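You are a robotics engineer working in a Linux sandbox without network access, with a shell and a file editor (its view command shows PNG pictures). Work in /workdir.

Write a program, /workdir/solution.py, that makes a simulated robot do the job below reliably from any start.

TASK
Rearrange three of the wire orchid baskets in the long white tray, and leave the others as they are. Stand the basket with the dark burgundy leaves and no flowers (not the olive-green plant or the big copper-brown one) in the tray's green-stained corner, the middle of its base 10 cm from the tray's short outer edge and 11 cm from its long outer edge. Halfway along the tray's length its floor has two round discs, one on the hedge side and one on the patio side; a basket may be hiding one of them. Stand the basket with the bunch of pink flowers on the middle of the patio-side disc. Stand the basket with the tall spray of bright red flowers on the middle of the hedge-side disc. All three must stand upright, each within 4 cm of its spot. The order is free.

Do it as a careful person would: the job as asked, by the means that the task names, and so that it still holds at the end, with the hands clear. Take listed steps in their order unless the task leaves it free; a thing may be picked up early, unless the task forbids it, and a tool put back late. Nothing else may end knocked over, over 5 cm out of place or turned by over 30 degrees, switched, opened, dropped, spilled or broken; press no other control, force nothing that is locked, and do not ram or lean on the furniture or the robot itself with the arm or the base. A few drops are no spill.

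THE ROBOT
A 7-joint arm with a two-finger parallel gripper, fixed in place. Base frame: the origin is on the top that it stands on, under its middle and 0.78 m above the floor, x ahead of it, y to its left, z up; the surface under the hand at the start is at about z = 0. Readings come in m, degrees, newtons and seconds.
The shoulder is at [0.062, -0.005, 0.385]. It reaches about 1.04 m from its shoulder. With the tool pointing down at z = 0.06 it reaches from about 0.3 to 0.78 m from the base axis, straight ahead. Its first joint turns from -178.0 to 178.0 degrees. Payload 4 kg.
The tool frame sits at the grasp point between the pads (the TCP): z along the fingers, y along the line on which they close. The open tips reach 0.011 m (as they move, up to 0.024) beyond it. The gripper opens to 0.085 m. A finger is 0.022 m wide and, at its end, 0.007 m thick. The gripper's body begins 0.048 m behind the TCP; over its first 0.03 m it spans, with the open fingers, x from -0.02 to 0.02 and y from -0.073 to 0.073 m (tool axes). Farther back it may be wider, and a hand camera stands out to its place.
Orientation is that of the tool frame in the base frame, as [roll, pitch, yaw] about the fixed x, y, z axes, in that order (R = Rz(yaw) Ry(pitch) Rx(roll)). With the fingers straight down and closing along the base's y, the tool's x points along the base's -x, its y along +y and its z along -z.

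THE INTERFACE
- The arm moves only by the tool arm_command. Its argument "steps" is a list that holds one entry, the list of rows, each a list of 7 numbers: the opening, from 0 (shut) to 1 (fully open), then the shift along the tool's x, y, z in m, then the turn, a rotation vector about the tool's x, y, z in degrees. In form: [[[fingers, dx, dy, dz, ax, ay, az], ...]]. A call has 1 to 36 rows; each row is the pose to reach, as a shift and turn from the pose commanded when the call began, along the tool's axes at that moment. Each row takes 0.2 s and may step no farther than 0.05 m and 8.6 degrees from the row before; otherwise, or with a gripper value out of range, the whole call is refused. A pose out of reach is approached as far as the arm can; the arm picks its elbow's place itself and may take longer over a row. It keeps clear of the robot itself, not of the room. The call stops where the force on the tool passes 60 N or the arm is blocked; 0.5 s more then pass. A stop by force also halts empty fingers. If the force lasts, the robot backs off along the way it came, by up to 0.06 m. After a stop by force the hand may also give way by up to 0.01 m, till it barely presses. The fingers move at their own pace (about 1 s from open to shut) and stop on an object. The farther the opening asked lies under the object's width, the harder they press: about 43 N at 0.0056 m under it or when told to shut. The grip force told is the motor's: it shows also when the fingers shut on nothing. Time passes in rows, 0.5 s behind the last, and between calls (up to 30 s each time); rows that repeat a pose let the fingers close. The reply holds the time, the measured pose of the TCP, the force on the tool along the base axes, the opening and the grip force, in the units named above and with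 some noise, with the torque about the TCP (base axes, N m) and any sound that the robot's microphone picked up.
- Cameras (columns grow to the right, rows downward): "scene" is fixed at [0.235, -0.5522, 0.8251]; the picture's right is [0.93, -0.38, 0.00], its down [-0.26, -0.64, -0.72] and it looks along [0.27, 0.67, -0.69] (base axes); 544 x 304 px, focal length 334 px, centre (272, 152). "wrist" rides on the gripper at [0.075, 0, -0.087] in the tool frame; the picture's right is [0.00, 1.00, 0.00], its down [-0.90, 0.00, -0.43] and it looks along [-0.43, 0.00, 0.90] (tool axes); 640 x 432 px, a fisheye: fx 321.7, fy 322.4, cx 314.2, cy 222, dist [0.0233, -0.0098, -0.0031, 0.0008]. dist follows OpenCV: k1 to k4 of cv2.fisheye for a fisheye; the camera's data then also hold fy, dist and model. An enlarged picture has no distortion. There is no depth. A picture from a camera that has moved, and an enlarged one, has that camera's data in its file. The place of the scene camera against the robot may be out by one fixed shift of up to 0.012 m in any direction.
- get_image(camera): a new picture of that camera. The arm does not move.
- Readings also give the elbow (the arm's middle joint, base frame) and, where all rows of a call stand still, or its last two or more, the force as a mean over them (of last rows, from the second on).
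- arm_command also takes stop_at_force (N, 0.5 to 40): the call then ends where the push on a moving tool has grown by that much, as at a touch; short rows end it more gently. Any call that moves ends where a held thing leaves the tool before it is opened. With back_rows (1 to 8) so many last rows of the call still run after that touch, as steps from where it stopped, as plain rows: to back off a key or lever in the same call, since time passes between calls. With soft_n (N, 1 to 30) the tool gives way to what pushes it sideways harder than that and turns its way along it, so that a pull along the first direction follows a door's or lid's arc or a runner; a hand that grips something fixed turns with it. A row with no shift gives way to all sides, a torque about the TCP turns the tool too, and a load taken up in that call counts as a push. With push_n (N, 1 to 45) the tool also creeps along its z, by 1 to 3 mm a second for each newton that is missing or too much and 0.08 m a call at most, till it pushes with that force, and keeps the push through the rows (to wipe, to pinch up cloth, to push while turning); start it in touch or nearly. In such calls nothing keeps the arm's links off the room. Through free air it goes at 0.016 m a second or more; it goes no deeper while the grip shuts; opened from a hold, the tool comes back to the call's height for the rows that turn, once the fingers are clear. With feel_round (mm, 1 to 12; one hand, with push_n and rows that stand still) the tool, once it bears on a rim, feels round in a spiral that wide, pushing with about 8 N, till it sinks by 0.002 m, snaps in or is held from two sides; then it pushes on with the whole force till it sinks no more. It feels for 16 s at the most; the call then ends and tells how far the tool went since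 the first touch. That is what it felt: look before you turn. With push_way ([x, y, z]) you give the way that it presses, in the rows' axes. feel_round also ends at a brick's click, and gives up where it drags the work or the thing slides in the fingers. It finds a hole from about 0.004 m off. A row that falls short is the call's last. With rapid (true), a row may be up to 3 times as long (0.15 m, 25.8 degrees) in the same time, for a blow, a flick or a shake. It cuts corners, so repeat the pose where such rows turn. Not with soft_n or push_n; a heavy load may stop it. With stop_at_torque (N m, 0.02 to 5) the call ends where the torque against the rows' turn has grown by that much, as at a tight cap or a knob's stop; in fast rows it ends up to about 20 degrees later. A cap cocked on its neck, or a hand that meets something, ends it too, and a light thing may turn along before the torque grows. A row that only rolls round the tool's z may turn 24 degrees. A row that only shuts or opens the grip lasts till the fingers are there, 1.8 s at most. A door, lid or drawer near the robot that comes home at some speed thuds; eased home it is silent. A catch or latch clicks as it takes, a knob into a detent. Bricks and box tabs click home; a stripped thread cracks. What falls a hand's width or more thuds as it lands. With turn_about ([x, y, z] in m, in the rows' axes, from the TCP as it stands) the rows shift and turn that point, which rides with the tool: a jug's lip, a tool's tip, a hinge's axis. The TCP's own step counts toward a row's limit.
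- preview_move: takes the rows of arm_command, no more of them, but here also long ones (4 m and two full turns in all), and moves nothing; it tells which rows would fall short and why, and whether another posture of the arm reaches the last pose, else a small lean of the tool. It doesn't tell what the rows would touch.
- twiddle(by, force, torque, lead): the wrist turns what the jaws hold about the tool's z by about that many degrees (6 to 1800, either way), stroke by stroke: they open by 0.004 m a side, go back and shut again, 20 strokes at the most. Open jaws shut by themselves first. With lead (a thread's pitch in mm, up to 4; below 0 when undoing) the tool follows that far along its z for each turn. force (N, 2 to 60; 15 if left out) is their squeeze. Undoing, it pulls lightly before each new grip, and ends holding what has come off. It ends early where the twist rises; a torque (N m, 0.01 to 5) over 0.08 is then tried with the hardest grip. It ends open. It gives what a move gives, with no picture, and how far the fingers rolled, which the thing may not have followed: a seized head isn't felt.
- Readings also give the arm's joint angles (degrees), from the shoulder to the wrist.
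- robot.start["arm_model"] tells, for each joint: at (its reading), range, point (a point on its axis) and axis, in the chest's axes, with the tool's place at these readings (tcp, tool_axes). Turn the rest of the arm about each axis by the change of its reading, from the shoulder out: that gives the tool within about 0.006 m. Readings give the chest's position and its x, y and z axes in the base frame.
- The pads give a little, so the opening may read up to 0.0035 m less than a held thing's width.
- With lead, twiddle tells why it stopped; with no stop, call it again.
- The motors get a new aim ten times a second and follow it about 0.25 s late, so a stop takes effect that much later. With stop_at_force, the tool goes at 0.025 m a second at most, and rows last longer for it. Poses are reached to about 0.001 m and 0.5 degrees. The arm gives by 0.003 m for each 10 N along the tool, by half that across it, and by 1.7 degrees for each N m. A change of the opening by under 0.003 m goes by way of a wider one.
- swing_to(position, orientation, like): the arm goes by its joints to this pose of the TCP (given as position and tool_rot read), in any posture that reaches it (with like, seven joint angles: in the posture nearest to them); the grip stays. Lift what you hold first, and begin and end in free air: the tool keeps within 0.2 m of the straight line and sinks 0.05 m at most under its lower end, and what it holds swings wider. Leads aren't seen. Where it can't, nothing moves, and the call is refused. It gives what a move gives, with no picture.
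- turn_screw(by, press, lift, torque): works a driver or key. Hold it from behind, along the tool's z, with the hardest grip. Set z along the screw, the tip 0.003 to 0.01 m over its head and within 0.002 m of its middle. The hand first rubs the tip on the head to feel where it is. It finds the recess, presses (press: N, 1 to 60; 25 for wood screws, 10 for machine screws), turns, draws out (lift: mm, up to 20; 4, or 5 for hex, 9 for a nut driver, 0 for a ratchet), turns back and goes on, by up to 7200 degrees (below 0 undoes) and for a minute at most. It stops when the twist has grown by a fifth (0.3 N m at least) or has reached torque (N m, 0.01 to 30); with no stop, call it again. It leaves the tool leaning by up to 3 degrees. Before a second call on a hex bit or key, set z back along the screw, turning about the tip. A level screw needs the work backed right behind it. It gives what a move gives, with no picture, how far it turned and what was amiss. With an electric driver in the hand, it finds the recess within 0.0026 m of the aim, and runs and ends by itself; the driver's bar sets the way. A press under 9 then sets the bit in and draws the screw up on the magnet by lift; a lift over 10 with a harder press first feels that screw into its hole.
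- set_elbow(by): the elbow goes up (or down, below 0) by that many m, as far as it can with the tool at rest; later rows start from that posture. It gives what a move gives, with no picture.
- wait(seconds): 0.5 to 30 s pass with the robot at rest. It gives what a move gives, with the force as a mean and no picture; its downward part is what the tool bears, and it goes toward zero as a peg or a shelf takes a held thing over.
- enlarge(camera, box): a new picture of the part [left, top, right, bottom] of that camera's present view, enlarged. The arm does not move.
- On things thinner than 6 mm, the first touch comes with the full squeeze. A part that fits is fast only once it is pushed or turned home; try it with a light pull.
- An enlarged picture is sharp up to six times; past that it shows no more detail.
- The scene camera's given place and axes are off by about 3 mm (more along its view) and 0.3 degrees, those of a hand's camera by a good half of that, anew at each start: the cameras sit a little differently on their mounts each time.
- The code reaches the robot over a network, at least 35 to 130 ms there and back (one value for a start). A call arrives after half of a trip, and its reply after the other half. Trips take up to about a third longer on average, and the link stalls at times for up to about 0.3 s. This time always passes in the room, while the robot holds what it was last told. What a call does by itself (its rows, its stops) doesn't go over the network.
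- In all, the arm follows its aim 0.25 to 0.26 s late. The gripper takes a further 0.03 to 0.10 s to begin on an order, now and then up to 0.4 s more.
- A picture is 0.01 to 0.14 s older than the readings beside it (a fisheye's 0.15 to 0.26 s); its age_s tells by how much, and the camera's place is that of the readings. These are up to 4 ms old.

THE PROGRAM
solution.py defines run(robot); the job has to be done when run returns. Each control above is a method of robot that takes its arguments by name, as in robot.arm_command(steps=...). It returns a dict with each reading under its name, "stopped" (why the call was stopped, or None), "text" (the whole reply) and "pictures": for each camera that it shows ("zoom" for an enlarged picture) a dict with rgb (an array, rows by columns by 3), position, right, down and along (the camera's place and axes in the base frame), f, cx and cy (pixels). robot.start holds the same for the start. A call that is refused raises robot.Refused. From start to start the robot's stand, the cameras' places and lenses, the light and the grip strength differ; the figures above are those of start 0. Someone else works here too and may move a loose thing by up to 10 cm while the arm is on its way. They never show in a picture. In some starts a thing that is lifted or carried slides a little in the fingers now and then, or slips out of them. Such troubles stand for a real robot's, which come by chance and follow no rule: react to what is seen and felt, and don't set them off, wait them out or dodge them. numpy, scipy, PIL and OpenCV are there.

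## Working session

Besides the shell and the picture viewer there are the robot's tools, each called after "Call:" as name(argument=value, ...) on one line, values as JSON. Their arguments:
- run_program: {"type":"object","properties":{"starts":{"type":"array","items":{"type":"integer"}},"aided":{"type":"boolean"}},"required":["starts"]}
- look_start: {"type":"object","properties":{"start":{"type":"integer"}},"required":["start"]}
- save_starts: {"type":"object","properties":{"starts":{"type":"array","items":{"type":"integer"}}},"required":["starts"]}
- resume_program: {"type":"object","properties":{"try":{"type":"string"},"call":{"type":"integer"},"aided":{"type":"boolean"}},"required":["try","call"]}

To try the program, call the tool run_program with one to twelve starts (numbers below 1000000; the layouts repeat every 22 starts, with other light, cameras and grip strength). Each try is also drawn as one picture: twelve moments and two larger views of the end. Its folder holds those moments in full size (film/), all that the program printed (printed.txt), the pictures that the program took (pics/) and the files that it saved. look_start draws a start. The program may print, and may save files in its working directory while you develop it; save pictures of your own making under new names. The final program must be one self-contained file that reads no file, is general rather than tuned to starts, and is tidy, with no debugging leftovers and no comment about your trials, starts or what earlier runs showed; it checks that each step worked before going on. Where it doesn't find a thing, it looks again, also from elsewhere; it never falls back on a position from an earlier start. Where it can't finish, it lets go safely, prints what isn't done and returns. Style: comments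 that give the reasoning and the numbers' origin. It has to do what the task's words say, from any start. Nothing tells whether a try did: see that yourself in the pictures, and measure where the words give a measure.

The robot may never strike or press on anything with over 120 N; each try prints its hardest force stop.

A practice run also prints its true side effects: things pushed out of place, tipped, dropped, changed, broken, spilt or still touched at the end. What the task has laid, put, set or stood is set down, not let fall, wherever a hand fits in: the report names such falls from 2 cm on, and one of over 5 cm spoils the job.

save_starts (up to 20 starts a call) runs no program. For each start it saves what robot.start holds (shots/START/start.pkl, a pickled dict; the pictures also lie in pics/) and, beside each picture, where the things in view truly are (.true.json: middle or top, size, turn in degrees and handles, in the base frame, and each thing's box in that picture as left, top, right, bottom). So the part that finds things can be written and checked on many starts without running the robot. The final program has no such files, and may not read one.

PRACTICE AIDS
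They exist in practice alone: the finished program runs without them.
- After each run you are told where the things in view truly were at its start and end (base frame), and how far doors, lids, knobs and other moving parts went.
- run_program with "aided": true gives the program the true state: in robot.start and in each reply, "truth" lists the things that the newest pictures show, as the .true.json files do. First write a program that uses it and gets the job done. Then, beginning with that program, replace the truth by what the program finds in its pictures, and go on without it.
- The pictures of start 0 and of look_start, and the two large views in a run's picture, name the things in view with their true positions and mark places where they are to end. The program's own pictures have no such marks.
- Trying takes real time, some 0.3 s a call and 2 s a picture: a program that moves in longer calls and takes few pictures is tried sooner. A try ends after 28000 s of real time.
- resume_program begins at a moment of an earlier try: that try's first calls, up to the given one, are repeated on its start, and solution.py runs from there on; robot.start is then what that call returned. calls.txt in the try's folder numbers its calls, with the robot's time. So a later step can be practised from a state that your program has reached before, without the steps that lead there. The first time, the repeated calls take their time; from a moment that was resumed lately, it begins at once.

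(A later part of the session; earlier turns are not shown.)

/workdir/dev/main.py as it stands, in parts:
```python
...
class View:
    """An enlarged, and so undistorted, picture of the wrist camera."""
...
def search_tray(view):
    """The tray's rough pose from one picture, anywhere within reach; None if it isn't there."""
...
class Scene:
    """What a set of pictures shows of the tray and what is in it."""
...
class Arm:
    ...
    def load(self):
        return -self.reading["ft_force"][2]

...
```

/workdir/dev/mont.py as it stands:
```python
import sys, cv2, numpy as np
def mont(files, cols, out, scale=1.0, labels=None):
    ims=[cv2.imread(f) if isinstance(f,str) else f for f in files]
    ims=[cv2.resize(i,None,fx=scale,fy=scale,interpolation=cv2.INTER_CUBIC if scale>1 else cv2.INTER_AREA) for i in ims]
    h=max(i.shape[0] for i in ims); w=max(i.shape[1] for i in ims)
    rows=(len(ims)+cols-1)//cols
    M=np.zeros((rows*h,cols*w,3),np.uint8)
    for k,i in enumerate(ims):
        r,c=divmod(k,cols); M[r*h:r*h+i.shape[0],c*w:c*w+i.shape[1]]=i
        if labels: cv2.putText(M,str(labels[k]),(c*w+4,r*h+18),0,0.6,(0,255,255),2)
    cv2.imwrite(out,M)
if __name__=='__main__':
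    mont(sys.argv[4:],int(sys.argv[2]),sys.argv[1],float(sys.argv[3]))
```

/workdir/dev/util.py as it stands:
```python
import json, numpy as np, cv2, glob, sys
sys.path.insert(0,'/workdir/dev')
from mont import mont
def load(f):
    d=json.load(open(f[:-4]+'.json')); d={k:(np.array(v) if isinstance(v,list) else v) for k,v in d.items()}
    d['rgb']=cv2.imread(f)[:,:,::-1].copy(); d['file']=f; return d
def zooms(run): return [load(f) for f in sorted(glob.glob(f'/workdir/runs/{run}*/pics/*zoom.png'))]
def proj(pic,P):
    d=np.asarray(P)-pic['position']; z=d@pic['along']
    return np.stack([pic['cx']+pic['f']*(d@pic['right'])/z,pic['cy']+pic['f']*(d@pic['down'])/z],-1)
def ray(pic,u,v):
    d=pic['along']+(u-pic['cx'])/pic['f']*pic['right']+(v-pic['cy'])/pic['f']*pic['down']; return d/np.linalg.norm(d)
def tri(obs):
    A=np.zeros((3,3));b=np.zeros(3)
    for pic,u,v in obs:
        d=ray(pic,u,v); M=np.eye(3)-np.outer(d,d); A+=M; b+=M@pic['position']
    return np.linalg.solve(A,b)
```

View /workdir/runs/021_start1212/film.png

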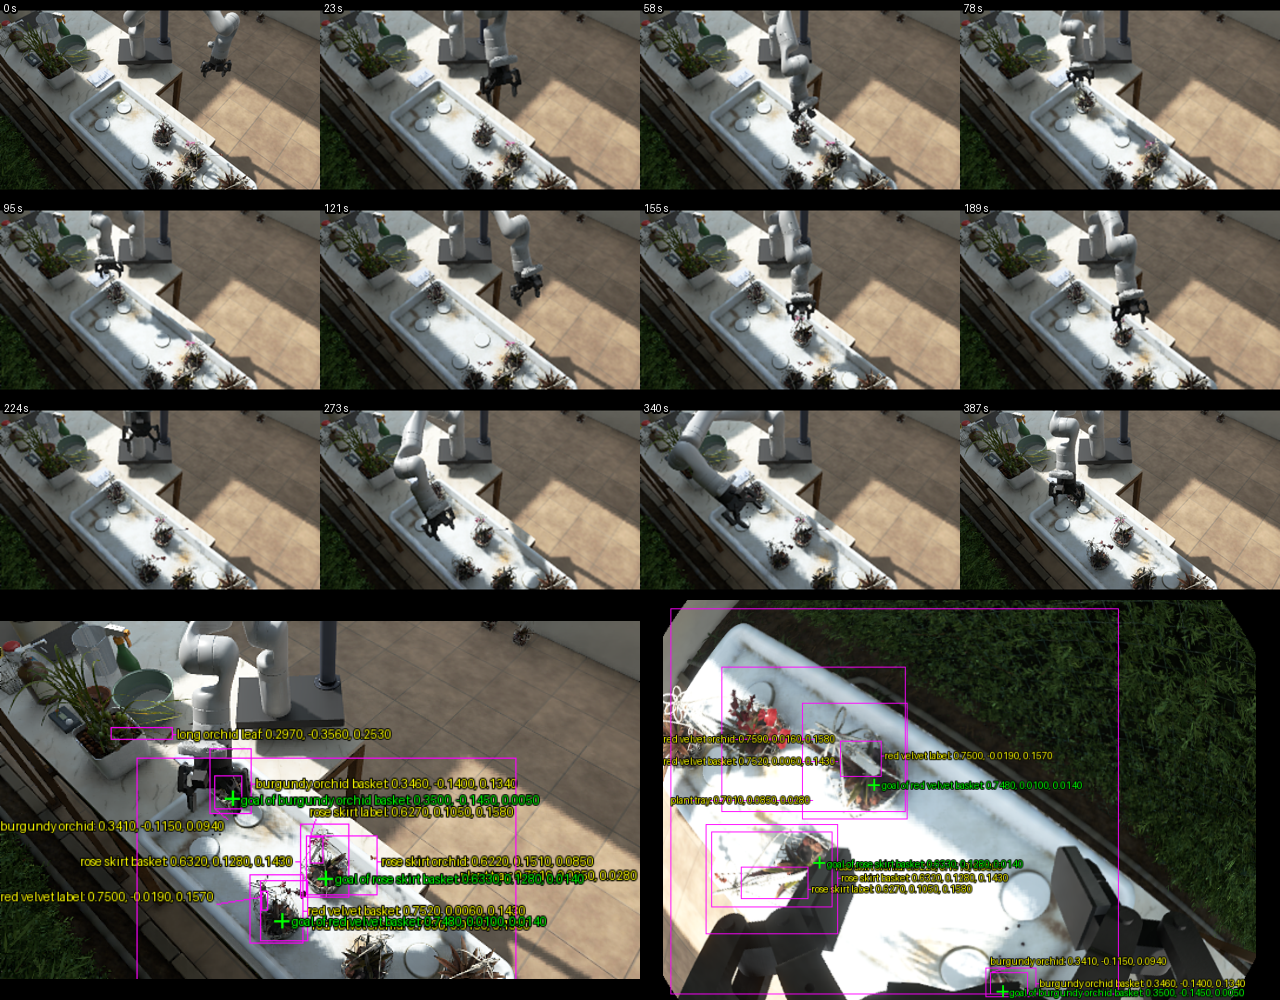

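```bash
cd /workdir && awk '{printf "%s:%s:%s  ", $1,$2,$4} NR%8==0{print ""}' runs/021_start1212/calls.txt; echo; ls runs/021_start1212/pics | head -300 | tr '\n' ' '; echo; ls dev; sed -n 1,60p dev/t_hold.py
```

```text
1:1.6:arm_command  2:8.9:swing_to  3:9.0:enlarge  4:16.4:arm_command  5:16.5:enlarge  6:18.4:arm_command  7:18.6:enlarge  8:20.6:arm_command  
9:20.8:enlarge  10:22.9:arm_command  11:23.0:enlarge  12:25.2:arm_command  13:25.3:enlarge  14:36.0:arm_command  15:36.1:enlarge  16:37.9:arm_command  
17:38.0:enlarge  18:40.6:arm_command  19:40.7:enlarge  20:42.7:preview_move  21:44.3:arm_command  22:45.9:arm_command  23:47.0:arm_command  24:47.2:enlarge  
25:51.7:arm_command  26:51.8:enlarge  27:53.4:arm_command  28:54.5:wait  29:55.5:arm_command  30:55.7:enlarge  31:58.2:wait  32:60.0:arm_command  
33:60.1:enlarge  34:62.7:wait  35:64.3:arm_command  36:64.5:enlarge  37:67.1:wait  38:68.7:arm_command  39:68.8:enlarge  40:71.4:wait  
41:73.1:arm_command  42:73.2:enlarge  43:75.8:wait  44:77.5:arm_command  45:77.6:enlarge  46:80.0:wait  47:81.7:arm_command  48:81.8:enlarge  
49:84.3:wait  50:85.7:arm_command  51:85.8:enlarge  52:89.7:arm_command  53:90.5:arm_command  54:92.2:wait  55:93.8:wait  56:95.0:arm_command  
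57:96.6:arm_command  58:97.6:arm_command  59:98.8:arm_command  60:101.3:swing_to  61:101.4:enlarge  62:103.8:arm_command  63:103.9:enlarge  64:106.4:arm_command  
65:106.6:enlarge  66:108.6:arm_command  67:108.7:enlarge  68:110.7:arm_command  69:110.8:enlarge  70:112.2:arm_command  71:112.3:enlarge  72:120.6:arm_command  
73:120.8:enlarge  74:122.5:arm_command  75:122.6:enlarge  76:124.4:arm_command  77:124.5:enlarge  78:126.6:preview_move  79:128.1:arm_command  80:128.9:arm_command  
81:130.1:arm_command  82:130.2:enlarge  83:134.7:arm_command  84:134.8:enlarge  85:137.2:arm_command  86:138.3:wait  87:139.7:arm_command  88:139.8:enlarge  
89:141.9:wait  90:143.8:arm_command  91:143.9:enlarge  92:145.9:wait  93:147.5:arm_command  94:147.6:enlarge  95:149.7:wait  96:151.3:arm_command  
97:151.4:enlarge  98:153.5:wait  99:154.7:arm_command  100:154.8:enlarge  101:157.9:arm_command  102:158.7:arm_command  103:160.3:wait  104:162.0:wait  
105:163.2:arm_command  106:164.8:arm_command  107:165.8:arm_command  108:167.0:arm_command  109:169.0:swing_to  110:169.2:enlarge  111:171.5:arm_command  112:171.6:enlarge  
113:173.7:arm_command  114:173.8:enlarge  115:175.8:arm_command  116:175.9:enlarge  117:177.9:arm_command  118:178.0:enlarge  119:179.4:arm_command  120:179.5:enlarge  
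121:188.8:arm_command  122:188.9:enlarge  123:190.7:arm_command  124:190.8:enlarge  125:192.4:arm_command  126:192.6:enlarge  127:194.3:preview_move  128:196.6:arm_command  
129:197.8:arm_command  130:199.0:arm_command  131:199.1:enlarge  132:203.6:arm_command  133:203.7:enlarge  134:205.4:arm_command  135:206.6:wait  136:207.8:arm_command  
137:207.9:enlarge  138:209.8:wait  139:211.3:arm_command  140:212.9:wait  141:214.3:arm_command  142:215.9:arm_command  143:216.9:arm_command  144:218.2:arm_command  
145:219.3:arm_command  146:223.8:swing_to  147:224.0:enlarge  148:226.3:arm_command  149:226.5:enlarge  150:228.2:arm_command  151:228.4:enlarge  152:230.3:arm_command  
153:230.4:enlarge  154:232.3:arm_command  155:232.4:enlarge  156:234.6:arm_command  157:234.7:enlarge  158:243.4:arm_command  159:243.5:enlarge  160:245.2:arm_command  
161:245.3:enlarge  162:246.9:arm_command  163:247.1:enlarge  164:249.0:preview_move  165:251.6:arm_command  166:252.6:arm_command  167:253.9:arm_command  168:254.1:enlarge  
169:258.6:arm_command  170:258.7:enlarge  171:260.4:arm_command  172:261.6:wait  173:263.5:arm_command  174:263.6:enlarge  175:265.6:wait  176:267.8:arm_command  
177:269.4:wait  178:271.6:arm_command  179:273.2:arm_command  180:274.2:arm_command  181:275.5:arm_command  182:276.7:arm_command  183:280.0:swing_to  184:280.1:enlarge  
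185:282.6:arm_command  186:282.8:enlarge  187:285.3:arm_command  188:285.4:enlarge  189:287.4:arm_command  190:287.6:enlarge  191:289.6:arm_command  192:289.7:enlarge  
193:291.2:arm_command  194:291.3:enlarge  195:299.1:arm_command  196:299.2:enlarge  197:301.0:arm_command  198:301.1:enlarge  199:302.8:arm_command  200:302.9:enlarge  
201:305.1:preview_move  202:308.2:arm_command  203:309.1:arm_command  204:310.3:arm_command  205:310.4:enlarge  206:314.9:arm_command  207:315.1:enlarge  208:316.6:arm_command  
209:317.7:wait  210:318.7:arm_command  211:318.9:enlarge  212:321.0:wait  213:322.7:arm_command  214:322.8:enlarge  215:324.8:wait  216:325.9:arm_command  
217:326.1:enlarge  218:328.9:arm_command  219:329.8:arm_command  220:331.4:wait  221:333.0:wait  222:334.2:arm_command  223:336.6:arm_command  224:337.8:arm_command  
225:339.4:arm_command  226:340.4:arm_command  227:344.1:swing_to  228:344.3:enlarge  229:346.6:arm_command  230:346.8:enlarge  231:349.3:arm_command  232:349.4:enlarge  
233:351.4:arm_command  234:351.6:enlarge  235:353.6:arm_command  236:353.7:enlarge  237:355.8:arm_command  238:355.9:enlarge  239:365.2:arm_command  240:365.4:enlarge  
241:367.1:arm_command  242:367.2:enlarge  243:369.6:arm_command  244:369.7:enlarge  245:374.9:arm_command  246:375.0:enlarge  247:377.4:arm_command  248:377.5:enlarge  
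249:379.8:arm_command  250:380.0:enlarge  251:382.9:arm_command  252:383.1:enlarge  253:384.6:arm_command  254:384.8:enlarge  255:386.5:arm_command  256:386.6:enlarge  

000_scene.json 000_scene.png 000_wrist.json 000_wrist.png 004_zoom.json 004_zoom.png 007_zoom.json 007_zoom.png 009_zoom.json 009_zoom.png 011_zoom.json 011_zoom.png 014_zoom.json 014_zoom.png 016_zoom.json 016_zoom.png 019_zoom.json 019_zoom.png 021_zoom.json 021_zoom.png 023_zoom.json 023_zoom.png 029_zoom.json 029_zoom.png 032_zoom.json 032_zoom.png 036_zoom.json 036_zoom.png 040_zoom.json 040_zoom.png 044_zoom.json 044_zoom.png 047_zoom.json 047_zoom.png 051_zoom.json 051_zoom.png 055_zoom.json 055_zoom.png 058_zoom.json 058_zoom.png 062_zoom.json 062_zoom.png 075_zoom.json 075_zoom.png 077_zoom.json 077_zoom.png 079_zoom.json 079_zoom.png 082_zoom.json 082_zoom.png 084_zoom.json 084_zoom.png 086_zoom.json 086_zoom.png 089_zoom.json 089_zoom.png 091_zoom.json 091_zoom.png 093_zoom.json 093_zoom.png 099_zoom.json 099_zoom.png 101_zoom.json 101_zoom.png 106_zoom.json 106_zoom.png 109_zoom.json 109_zoom.png 113_zoom.json 113_zoom.png 116_zoom.json 116_zoom.png 120_zoom.json 120_zoom.png 131_zoom.json 131_zoom.png 133_zoom.json 133_zoom.png 136_zoom.json 136_zoom.png 138_zoom.json 138_zoom.png 140_zoom.json 140_zoom.png 142_zoom.json 142_zoom.png 145_zoom.json 145_zoom.png 147_zoom.json 147_zoom.png 149_zoom.json 149_zoom.png 155_zoom.json 155_zoom.png 157_zoom.json 157_zoom.png 161_zoom.json 161_zoom.png 173_zoom.json 173_zoom.png 175_zoom.json 175_zoom.png 177_zoom.json 177_zoom.png 179_zoom.json 179_zoom.png 181_zoom.json 181_zoom.png 183_zoom.json 183_zoom.png 186_zoom.json 186_zoom.png 188_zoom.json 188_zoom.png 190_zoom.json 190_zoom.png 195_zoom.json 195_zoom.png 198_zoom.json 198_zoom.png 202_zoom.json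 202_zoom.png 213_zoom.json 213_zoom.png 215_zoom.json 215_zoom.png 217_zoom.json 217_zoom.png 219_zoom.json 219_zoom.png 222_zoom.json 222_zoom.png 224_zoom.json 224_zoom.png 226_zoom.json 226_zoom.png 228_zoom.json 228_zoom.png 230_zoom.json 230_zoom.png 236_zoom.json 236_zoom.png 238_zoom.json 238_zoom.png 242_zoom.json 242_zoom.png 246_zoom.json 246_zoom.png 249_zoom.json 249_zoom.png 261_zoom.json 261_zoom.png 263_zoom.json 263_zoom.png 265_zoom.json 265_zoom.png 267_zoom.json 267_zoom.png 269_zoom.json 269_zoom.png 271_zoom.json 271_zoom.png 274_zoom.json 274_zoom.png 276_zoom.json 276_zoom.png 278_zoom.json 278_zoom.png 280_zoom.json 280_zoom.png 282_zoom.json 282_zoom.png 284_zoom.json 284_zoom.png 286_zoom.json 286_zoom.png 289_zoom.json 289_zoom.png 291_zoom.json 291_zoom.png 
a.png
b.png
build.sh
c.png
h0.pkl
h1.pkl
m1.py
m2.py
main.py
main_v1.py
mont.py
motion.py
o1.txt
o2.txt
proto_aided.py
redcloud.npy
stats.py
stress.py
t_col.py
t_dark.py
t_fit.py
t_hold.py
t_hold2.py
t_hold3.py
t_margin.py
t_prof.py
t_rect.py
t_scene.py
t_search.py
t_tray.py
t_v.py
t_way.py
tab.py
trace.py
util.py
v
vis.py
vis2.py
import sys,re,pickle,glob
sys.path.insert(0,'/workdir/dev')
from util import load
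from main import *
np.set_printoptions(suppress=True,linewidth=200,precision=1)
def episodes(run):
    L=pickle.load(open(run+'/log.pkl','rb')); files=sorted(glob.glob(run+'/pics/*zoom.png')); idx={e['n']:k for k,e in enumerate(L)}
    last=0;w=0.085;eps=[];ref=None
    for line in open(run+'/out.txt'):
        m=re.match(r'  #(\d+)',line)
        if m:
            last=int(m[1]); m=re.search(r' w([\d.]+)',line); w=float(m[1]) if m else w; continue
        if line.startswith('confirm'): ref=(idx[last+1],w,line)
        if line.startswith('fit_basket'): lastidx=idx.get(last+1)
        if line.startswith('pick_up'): eps.append(dict(ref=ref,pick=line,watch=[],insp=lastidx,name=re.search(r'true (\w+)',ref[2])[1]))
        if line.startswith('watch'): eps[-1]['watch'].append((idx[last+1],w))
    return L,files,eps
def view(files,k,w):
    p=load(files[k]); v=View(p,w); A=np.array([p[k] for k in('right','down','along')]).T@CAMERA_AXES
    A=Rotation.from_matrix(A).as_matrix(); return v,(p['position']-A@CAMERA_IN_TOOL,A)
f=lambda v,k=1000:'('+','.join('%.0f'%(x*k) for x in v)+')'
if __name__=='__main__':
  L,files,eps=episodes('/workdir/runs/016_start14')
  for e in eps:
    tr=lambda k:[t for n,t in L[k]['T'].items() if n.startswith(e['name'])][0]
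    k=e['insp']; basket=fit_basket([view(files,j,0.085)[0] for j in(k-2,k-1,k)],np.array(tr(k)['centre']))
    v,pose=view(files,*e['ref'][:2]); t=tr(e['ref'][0])
    shape,s=climb(basket_match([v],ALL_WIRES,0.0014),basket.shape,[0.002,0.002,0.002,2,0,0,0.002,0.002,0])
    shape,s=climb(basket_match([v],ALL_WIRES,0.001),shape,[0.001,0.001,0.001,1,0,0,0.002,0.002,0])
    seen=Basket(shape,s)
    print(e['name'],e['pick'].strip(),'3view dK',f(basket.knot-t['handles'][0]),'foot',f(basket.foot[:2]-t['centre'][:2]),'seen dK',f(seen.knot-t['handles'][0]),'%.2f'%s)
    K0=np.array(t['handles'][0]); opp='opp1' in e['pick']
    for k,w in e['watch']:
        v,now=view(files,k,w); t=tr(k)
        exp=seen.carried(pose,now); A=now[1]; y=A[:,1]; fw=np.cross(y,UP)*-1
        fw=np.cross(UP,y)
        pinch=exp.knot+LOOP_RISE*UP+(0 if opp else 1)*(-0.022)*np.sign(fw@A[:,0]+fw@A[:,2])*fw
        def slipped(b,P):
            R=Rotation.from_rotvec(P[:,1:2]*y+P[:,2:3]*fw+P[:,3:4]*UP,degrees=True)
            knot=pinch+R.apply(b.knot-pinch)-P[:,:1]*UP+P[:,4:5]*y+P[:,5:6]*fw
            return np.c_[knot,(R*b.turn).as_euler('zxy',degrees=True),np.tile(b.shape[6:],(len(P),1))]
        fits=[]
        pen=lambda P:0.01*((P[:,4]/0.003)**2+(P[:,5]/0.0015)**2+(P[:,3]/5)**2)
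        for sl in (0,0.007,0.014):
            P,_=climb(lambda P:basket_match([v],ALL_WIRES,0.002)(slipped(exp,P))-pen(P),[sl,0,0,0,0,0],[0.003,4,4,1,0.001,0.0005],5)
            fits.append(climb(lambda P:basket_match([v],ALL_WIRES,0.0012)(slipped(exp,P))-pen(P),P,[0.001,1,1,1,0.001,0.0005],5))
        P,s=max(fits,key=lambda x:x[1])
        b=Basket(slipped(basket.carried(pose,now),P[None])[0],s)
        trueK=now[0]+now[1]@pose[1].T@(K0-pose[0])
        cen=b.foot+b.turn.apply(UP*0.13)
        print('   slide %.0f swing %.0f roll %.0f yaw %.0f y%.0f f%.0f s%.2f'%(P[0]*1000,P[1],P[2],P[3],P[4]*1000,P[5]*1000,s),'lean %.0f'%b.lean,'| true dK',f(t['handles'][0]-trueK),'tilt',t['tilt'],'| err K',f(b.knot-t['handles'][0]),'cen',f(cen-t['centre']),'low %.0f'%(1000*(b.lowest-t['foot_top_z'][0])))
```

```bash
cd /workdir && python3 - <<'E'
from PIL import Image, ImageDraw
d='runs/021_start1212/pics/'
ids=[147,157,161,183,186,188,190,198,202,226,228,230,238,242,246,249]
W=320
im=Image.new('RGB',(4*W,4*W))
for k,i in enumerate(ids):
    p=Image.open(d+'%03d_zoom.png'%i).convert('RGB').resize((W,W))
    ImageDraw.Draw(p).text((4,4),str(i),fill=(255,255,0))
    im.paste(p,(k%4*W,k//4*W))
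im.save('dev/a.png')
E
```

```text
(no output)
```

View /workdir/dev/a.png

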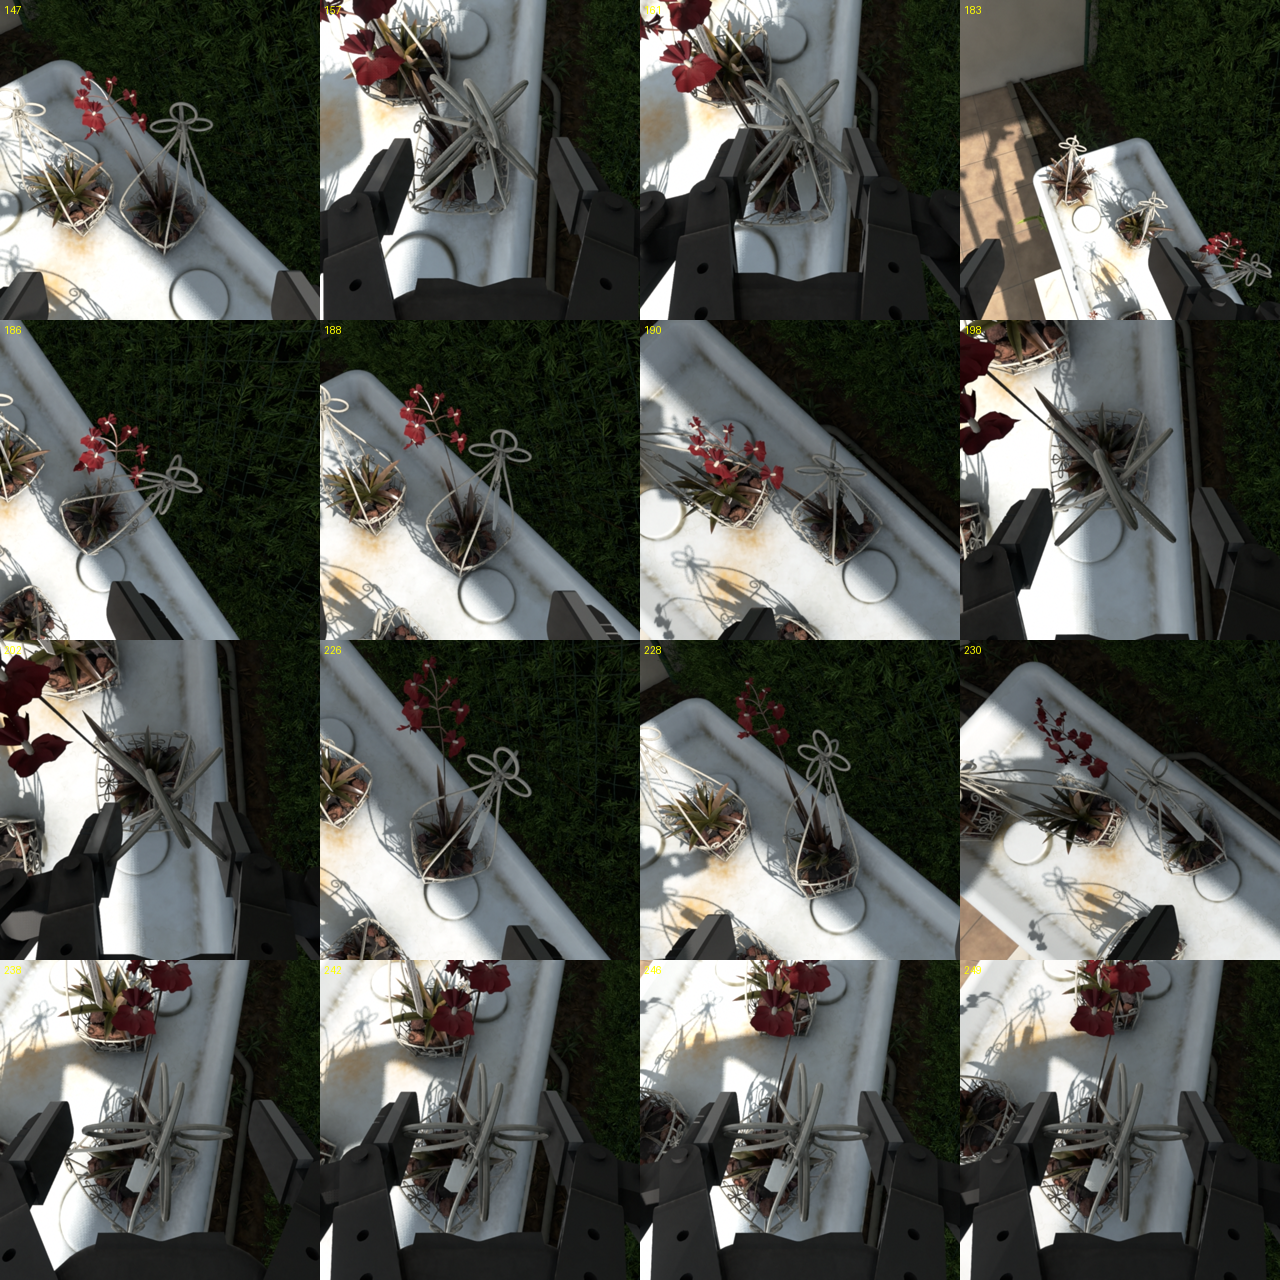

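```bash
cd /workdir && awk '{printf "%s:%s:%s  ", $1,$2,$4} NR%8==0{print ""}' runs/020_start101/calls.txt | sed -n 14,40p; echo; ls runs/020_start101/pics | grep zoom.png | tr '\n' ' '; echo; cat dev/util.py
```

```text
105:162.9:arm_command  106:164.5:arm_command  107:165.4:arm_command  108:166.2:arm_command  109:167.4:arm_command  110:169.3:swing_to  111:169.3:enlarge  112:172.1:arm_command  
113:172.1:enlarge  114:174.6:arm_command  115:174.7:enlarge  116:176.6:arm_command  117:176.7:enlarge  118:178.8:arm_command  119:178.8:enlarge  120:180.9:arm_command  
121:181.0:enlarge  122:188.9:arm_command  123:188.9:enlarge  124:190.5:arm_command  125:190.6:enlarge  126:192.2:arm_command  127:192.2:enlarge  128:193.6:preview_move  
129:195.9:arm_command  130:196.9:arm_command  131:198.1:arm_command  132:198.1:enlarge  133:202.6:arm_command  134:202.7:enlarge  135:204.1:arm_command  136:205.1:wait  
137:206.3:arm_command  138:207.9:wait  139:209.0:arm_command  140:210.6:arm_command  141:211.6:arm_command  142:212.8:arm_command  143:214.7:arm_command  144:219.1:swing_to  
145:219.2:enlarge  146:221.7:arm_command  147:221.7:enlarge  148:223.6:arm_command  149:223.6:enlarge  150:225.4:arm_command  151:225.4:enlarge  152:227.4:arm_command  
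153:227.5:enlarge  154:229.0:arm_command  155:229.1:enlarge  156:233.9:arm_command  157:234.0:enlarge  158:235.8:arm_command  159:235.8:enlarge  160:238.2:arm_command  
161:238.3:enlarge  162:239.7:preview_move  163:241.7:arm_command  164:242.7:arm_command  165:243.9:arm_command  166:243.9:enlarge  167:248.5:arm_command  168:248.6:enlarge  
169:250.3:arm_command  170:251.4:wait  171:253.1:arm_command  172:253.2:enlarge  173:254.9:wait  174:256.5:arm_command  175:256.6:enlarge  176:258.4:wait  
177:260.0:arm_command  178:260.0:enlarge  179:262.0:wait  180:262.9:arm_command  181:263.0:enlarge  182:266.4:arm_command  183:267.1:arm_command  184:268.7:wait  
185:270.2:wait  186:271.4:arm_command  187:273.8:arm_command  188:274.7:arm_command  189:275.9:arm_command  190:277.2:arm_command  191:281.9:swing_to  192:281.9:enlarge  
193:285.1:arm_command  194:285.1:enlarge  195:287.6:arm_command  196:287.7:enlarge  197:289.4:arm_command  198:289.5:enlarge  199:291.5:arm_command  200:291.5:enlarge  
201:293.1:arm_command  202:293.1:enlarge  203:300.9:swing_to  204:301.0:enlarge  205:303.7:arm_command  206:303.8:enlarge  207:306.3:arm_command  208:306.3:enlarge  
209:308.3:arm_command  210:308.3:enlarge  211:310.2:arm_command  212:310.3:enlarge  213:312.4:arm_command  214:312.5:enlarge  215:322.5:arm_command  216:322.6:enlarge  
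217:324.2:arm_command  218:324.2:enlarge  219:326.6:arm_command  220:326.6:enlarge  221:331.0:arm_command  222:331.1:enlarge  223:333.6:arm_command  224:333.7:enlarge  
225:336.0:arm_command  226:336.1:enlarge  227:339.5:arm_command  228:339.6:enlarge  229:341.5:arm_command  230:341.6:enlarge  231:343.9:arm_command  232:343.9:enlarge  

004_zoom.png 007_zoom.png 009_zoom.png 011_zoom.png 014_zoom.png 016_zoom.png 019_zoom.png 021_zoom.png 023_zoom.png 029_zoom.png 032_zoom.png 036_zoom.png 040_zoom.png 044_zoom.png 047_zoom.png 051_zoom.png 055_zoom.png 058_zoom.png 062_zoom.png 075_zoom.png 077_zoom.png 080_zoom.png 082_zoom.png 084_zoom.png 086_zoom.png 090_zoom.png 092_zoom.png 094_zoom.png 100_zoom.png 103_zoom.png 107_zoom.png 111_zoom.png 114_zoom.png 118_zoom.png 121_zoom.png 134_zoom.png 136_zoom.png 138_zoom.png 140_zoom.png 143_zoom.png 145_zoom.png 148_zoom.png 150_zoom.png 152_zoom.png 157_zoom.png 160_zoom.png 172_zoom.png 174_zoom.png 176_zoom.png 178_zoom.png 181_zoom.png 183_zoom.png 185_zoom.png 187_zoom.png 189_zoom.png 195_zoom.png 197_zoom.png 202_zoom.png 205_zoom.png 208_zoom.png 211_zoom.png 224_zoom.png 226_zoom.png 228_zoom.png 230_zoom.png 232_zoom.png 234_zoom.png 237_zoom.png 239_zoom.png 241_zoom.png 243_zoom.png 245_zoom.png 247_zoom.png 250_zoom.png 252_zoom.png 254_zoom.png 256_zoom.png 258_zoom.png 260_zoom.png 263_zoom.png 265_zoom.png 267_zoom.png 
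import json, numpy as np, cv2, glob, sys
sys.path.insert(0,'/workdir/dev')
from mont import mont
def load(f):
    d=json.load(open(f[:-4]+'.json')); d={k:(np.array(v) if isinstance(v,list) else v) for k,v in d.items()}
    d['rgb']=cv2.imread(f)[:,:,::-1].copy(); d['file']=f; return d
def zooms(run): return [load(f) for f in sorted(glob.glob(f'/workdir/runs/{run}*/pics/*zoom.png'))]
def proj(pic,P):
    d=np.asarray(P)-pic['position']; z=d@pic['along']
    return np.stack([pic['cx']+pic['f']*(d@pic['right'])/z,pic['cy']+pic['f']*(d@pic['down'])/z],-1)
def ray(pic,u,v):
    d=pic['along']+(u-pic['cx'])/pic['f']*pic['right']+(v-pic['cy'])/pic['f']*pic['down']; return d/np.linalg.norm(d)
def tri(obs):
    A=np.zeros((3,3));b=np.zeros(3)
    for pic,u,v in obs:
        d=ray(pic,u,v); M=np.eye(3)-np.outer(d,d); A+=M; b+=M@pic['position']
    return np.linalg.solve(A,b)
```

```bash
cd /workdir && cat > dev/t_101.py <<'E'
import sys
sys.path.insert(0,'/workdir/dev')
from util import *
from main import *
np.set_printoptions(suppress=True,linewidth=200,precision=3)
d='/workdir/runs/020_start101/pics/%03d_zoom.png'
V=lambda ids:[View(load(d%i),0.085) for i in ids]
first=V([4]); rough=search_tray(first[0]); print(rough)
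for ids in ([224,226,228,230,232,234],[237,239,241,243,245,247]):
    views=V(ids); s=Scene(views,rough)
    print(ids,'tray',s.tray.pose,s.tray.score)
    for b in s.baskets: print('  ',b.foot,'%.2f'%b.score,[n for n,x in s.named.items() if x is b])
    print('  flowers',{k:(len(v),np.median(v,0) if len(v) else None) for k,v in s.flowers.items()})
from PIL import Image, ImageDraw
W=400; im=Image.new('RGB',(3*W,2*W))
for k,i in enumerate([224,226,228,230,232,234]):
    p=Image.open(d%i).convert('RGB').resize((W,W)); ImageDraw.Draw(p).text((4,4),str(i),fill=(255,255,0)); im.paste(p,(k%3*W,k//3*W))
im.save('/workdir/dev/b.png')
E
python3 dev/t_101.py
```

```text
[ 0.667  0.051 45.085]
[224, 226, 228, 230, 232, 234] tray [ 0.666  0.05  45.009] 0.5830091840765449
   [ 0.713 -0.018  0.01 ] 0.56 ['red']
   [0.889 0.409 0.004] 0.56 ['copper']
   [0.846 0.18  0.007] 0.50 ['olive']
   [0.598 0.094 0.01 ] 0.47 ['pink']
  flowers {'pink': (564, array([0.521, 0.076, 0.084])), 'red': (152, array([0.703, 0.05 , 0.278]))}
[237, 239, 241, 243, 245, 247] tray [ 0.665  0.05  44.991] 0.5394044482018336
   [ 0.311 -0.176  0.003] 0.59 ['burgundy']
   [ 0.713 -0.019  0.01 ] 0.56 ['red']
   [0.886 0.408 0.005] 0.52 ['copper']
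   [0.597 0.094 0.01 ] 0.48 ['pink']
   [0.847 0.183 0.008] 0.45 ['olive']
  flowers {'pink': (427, array([0.519, 0.079, 0.078])), 'red': (88, array([0.706, 0.048, 0.26 ]))}
```

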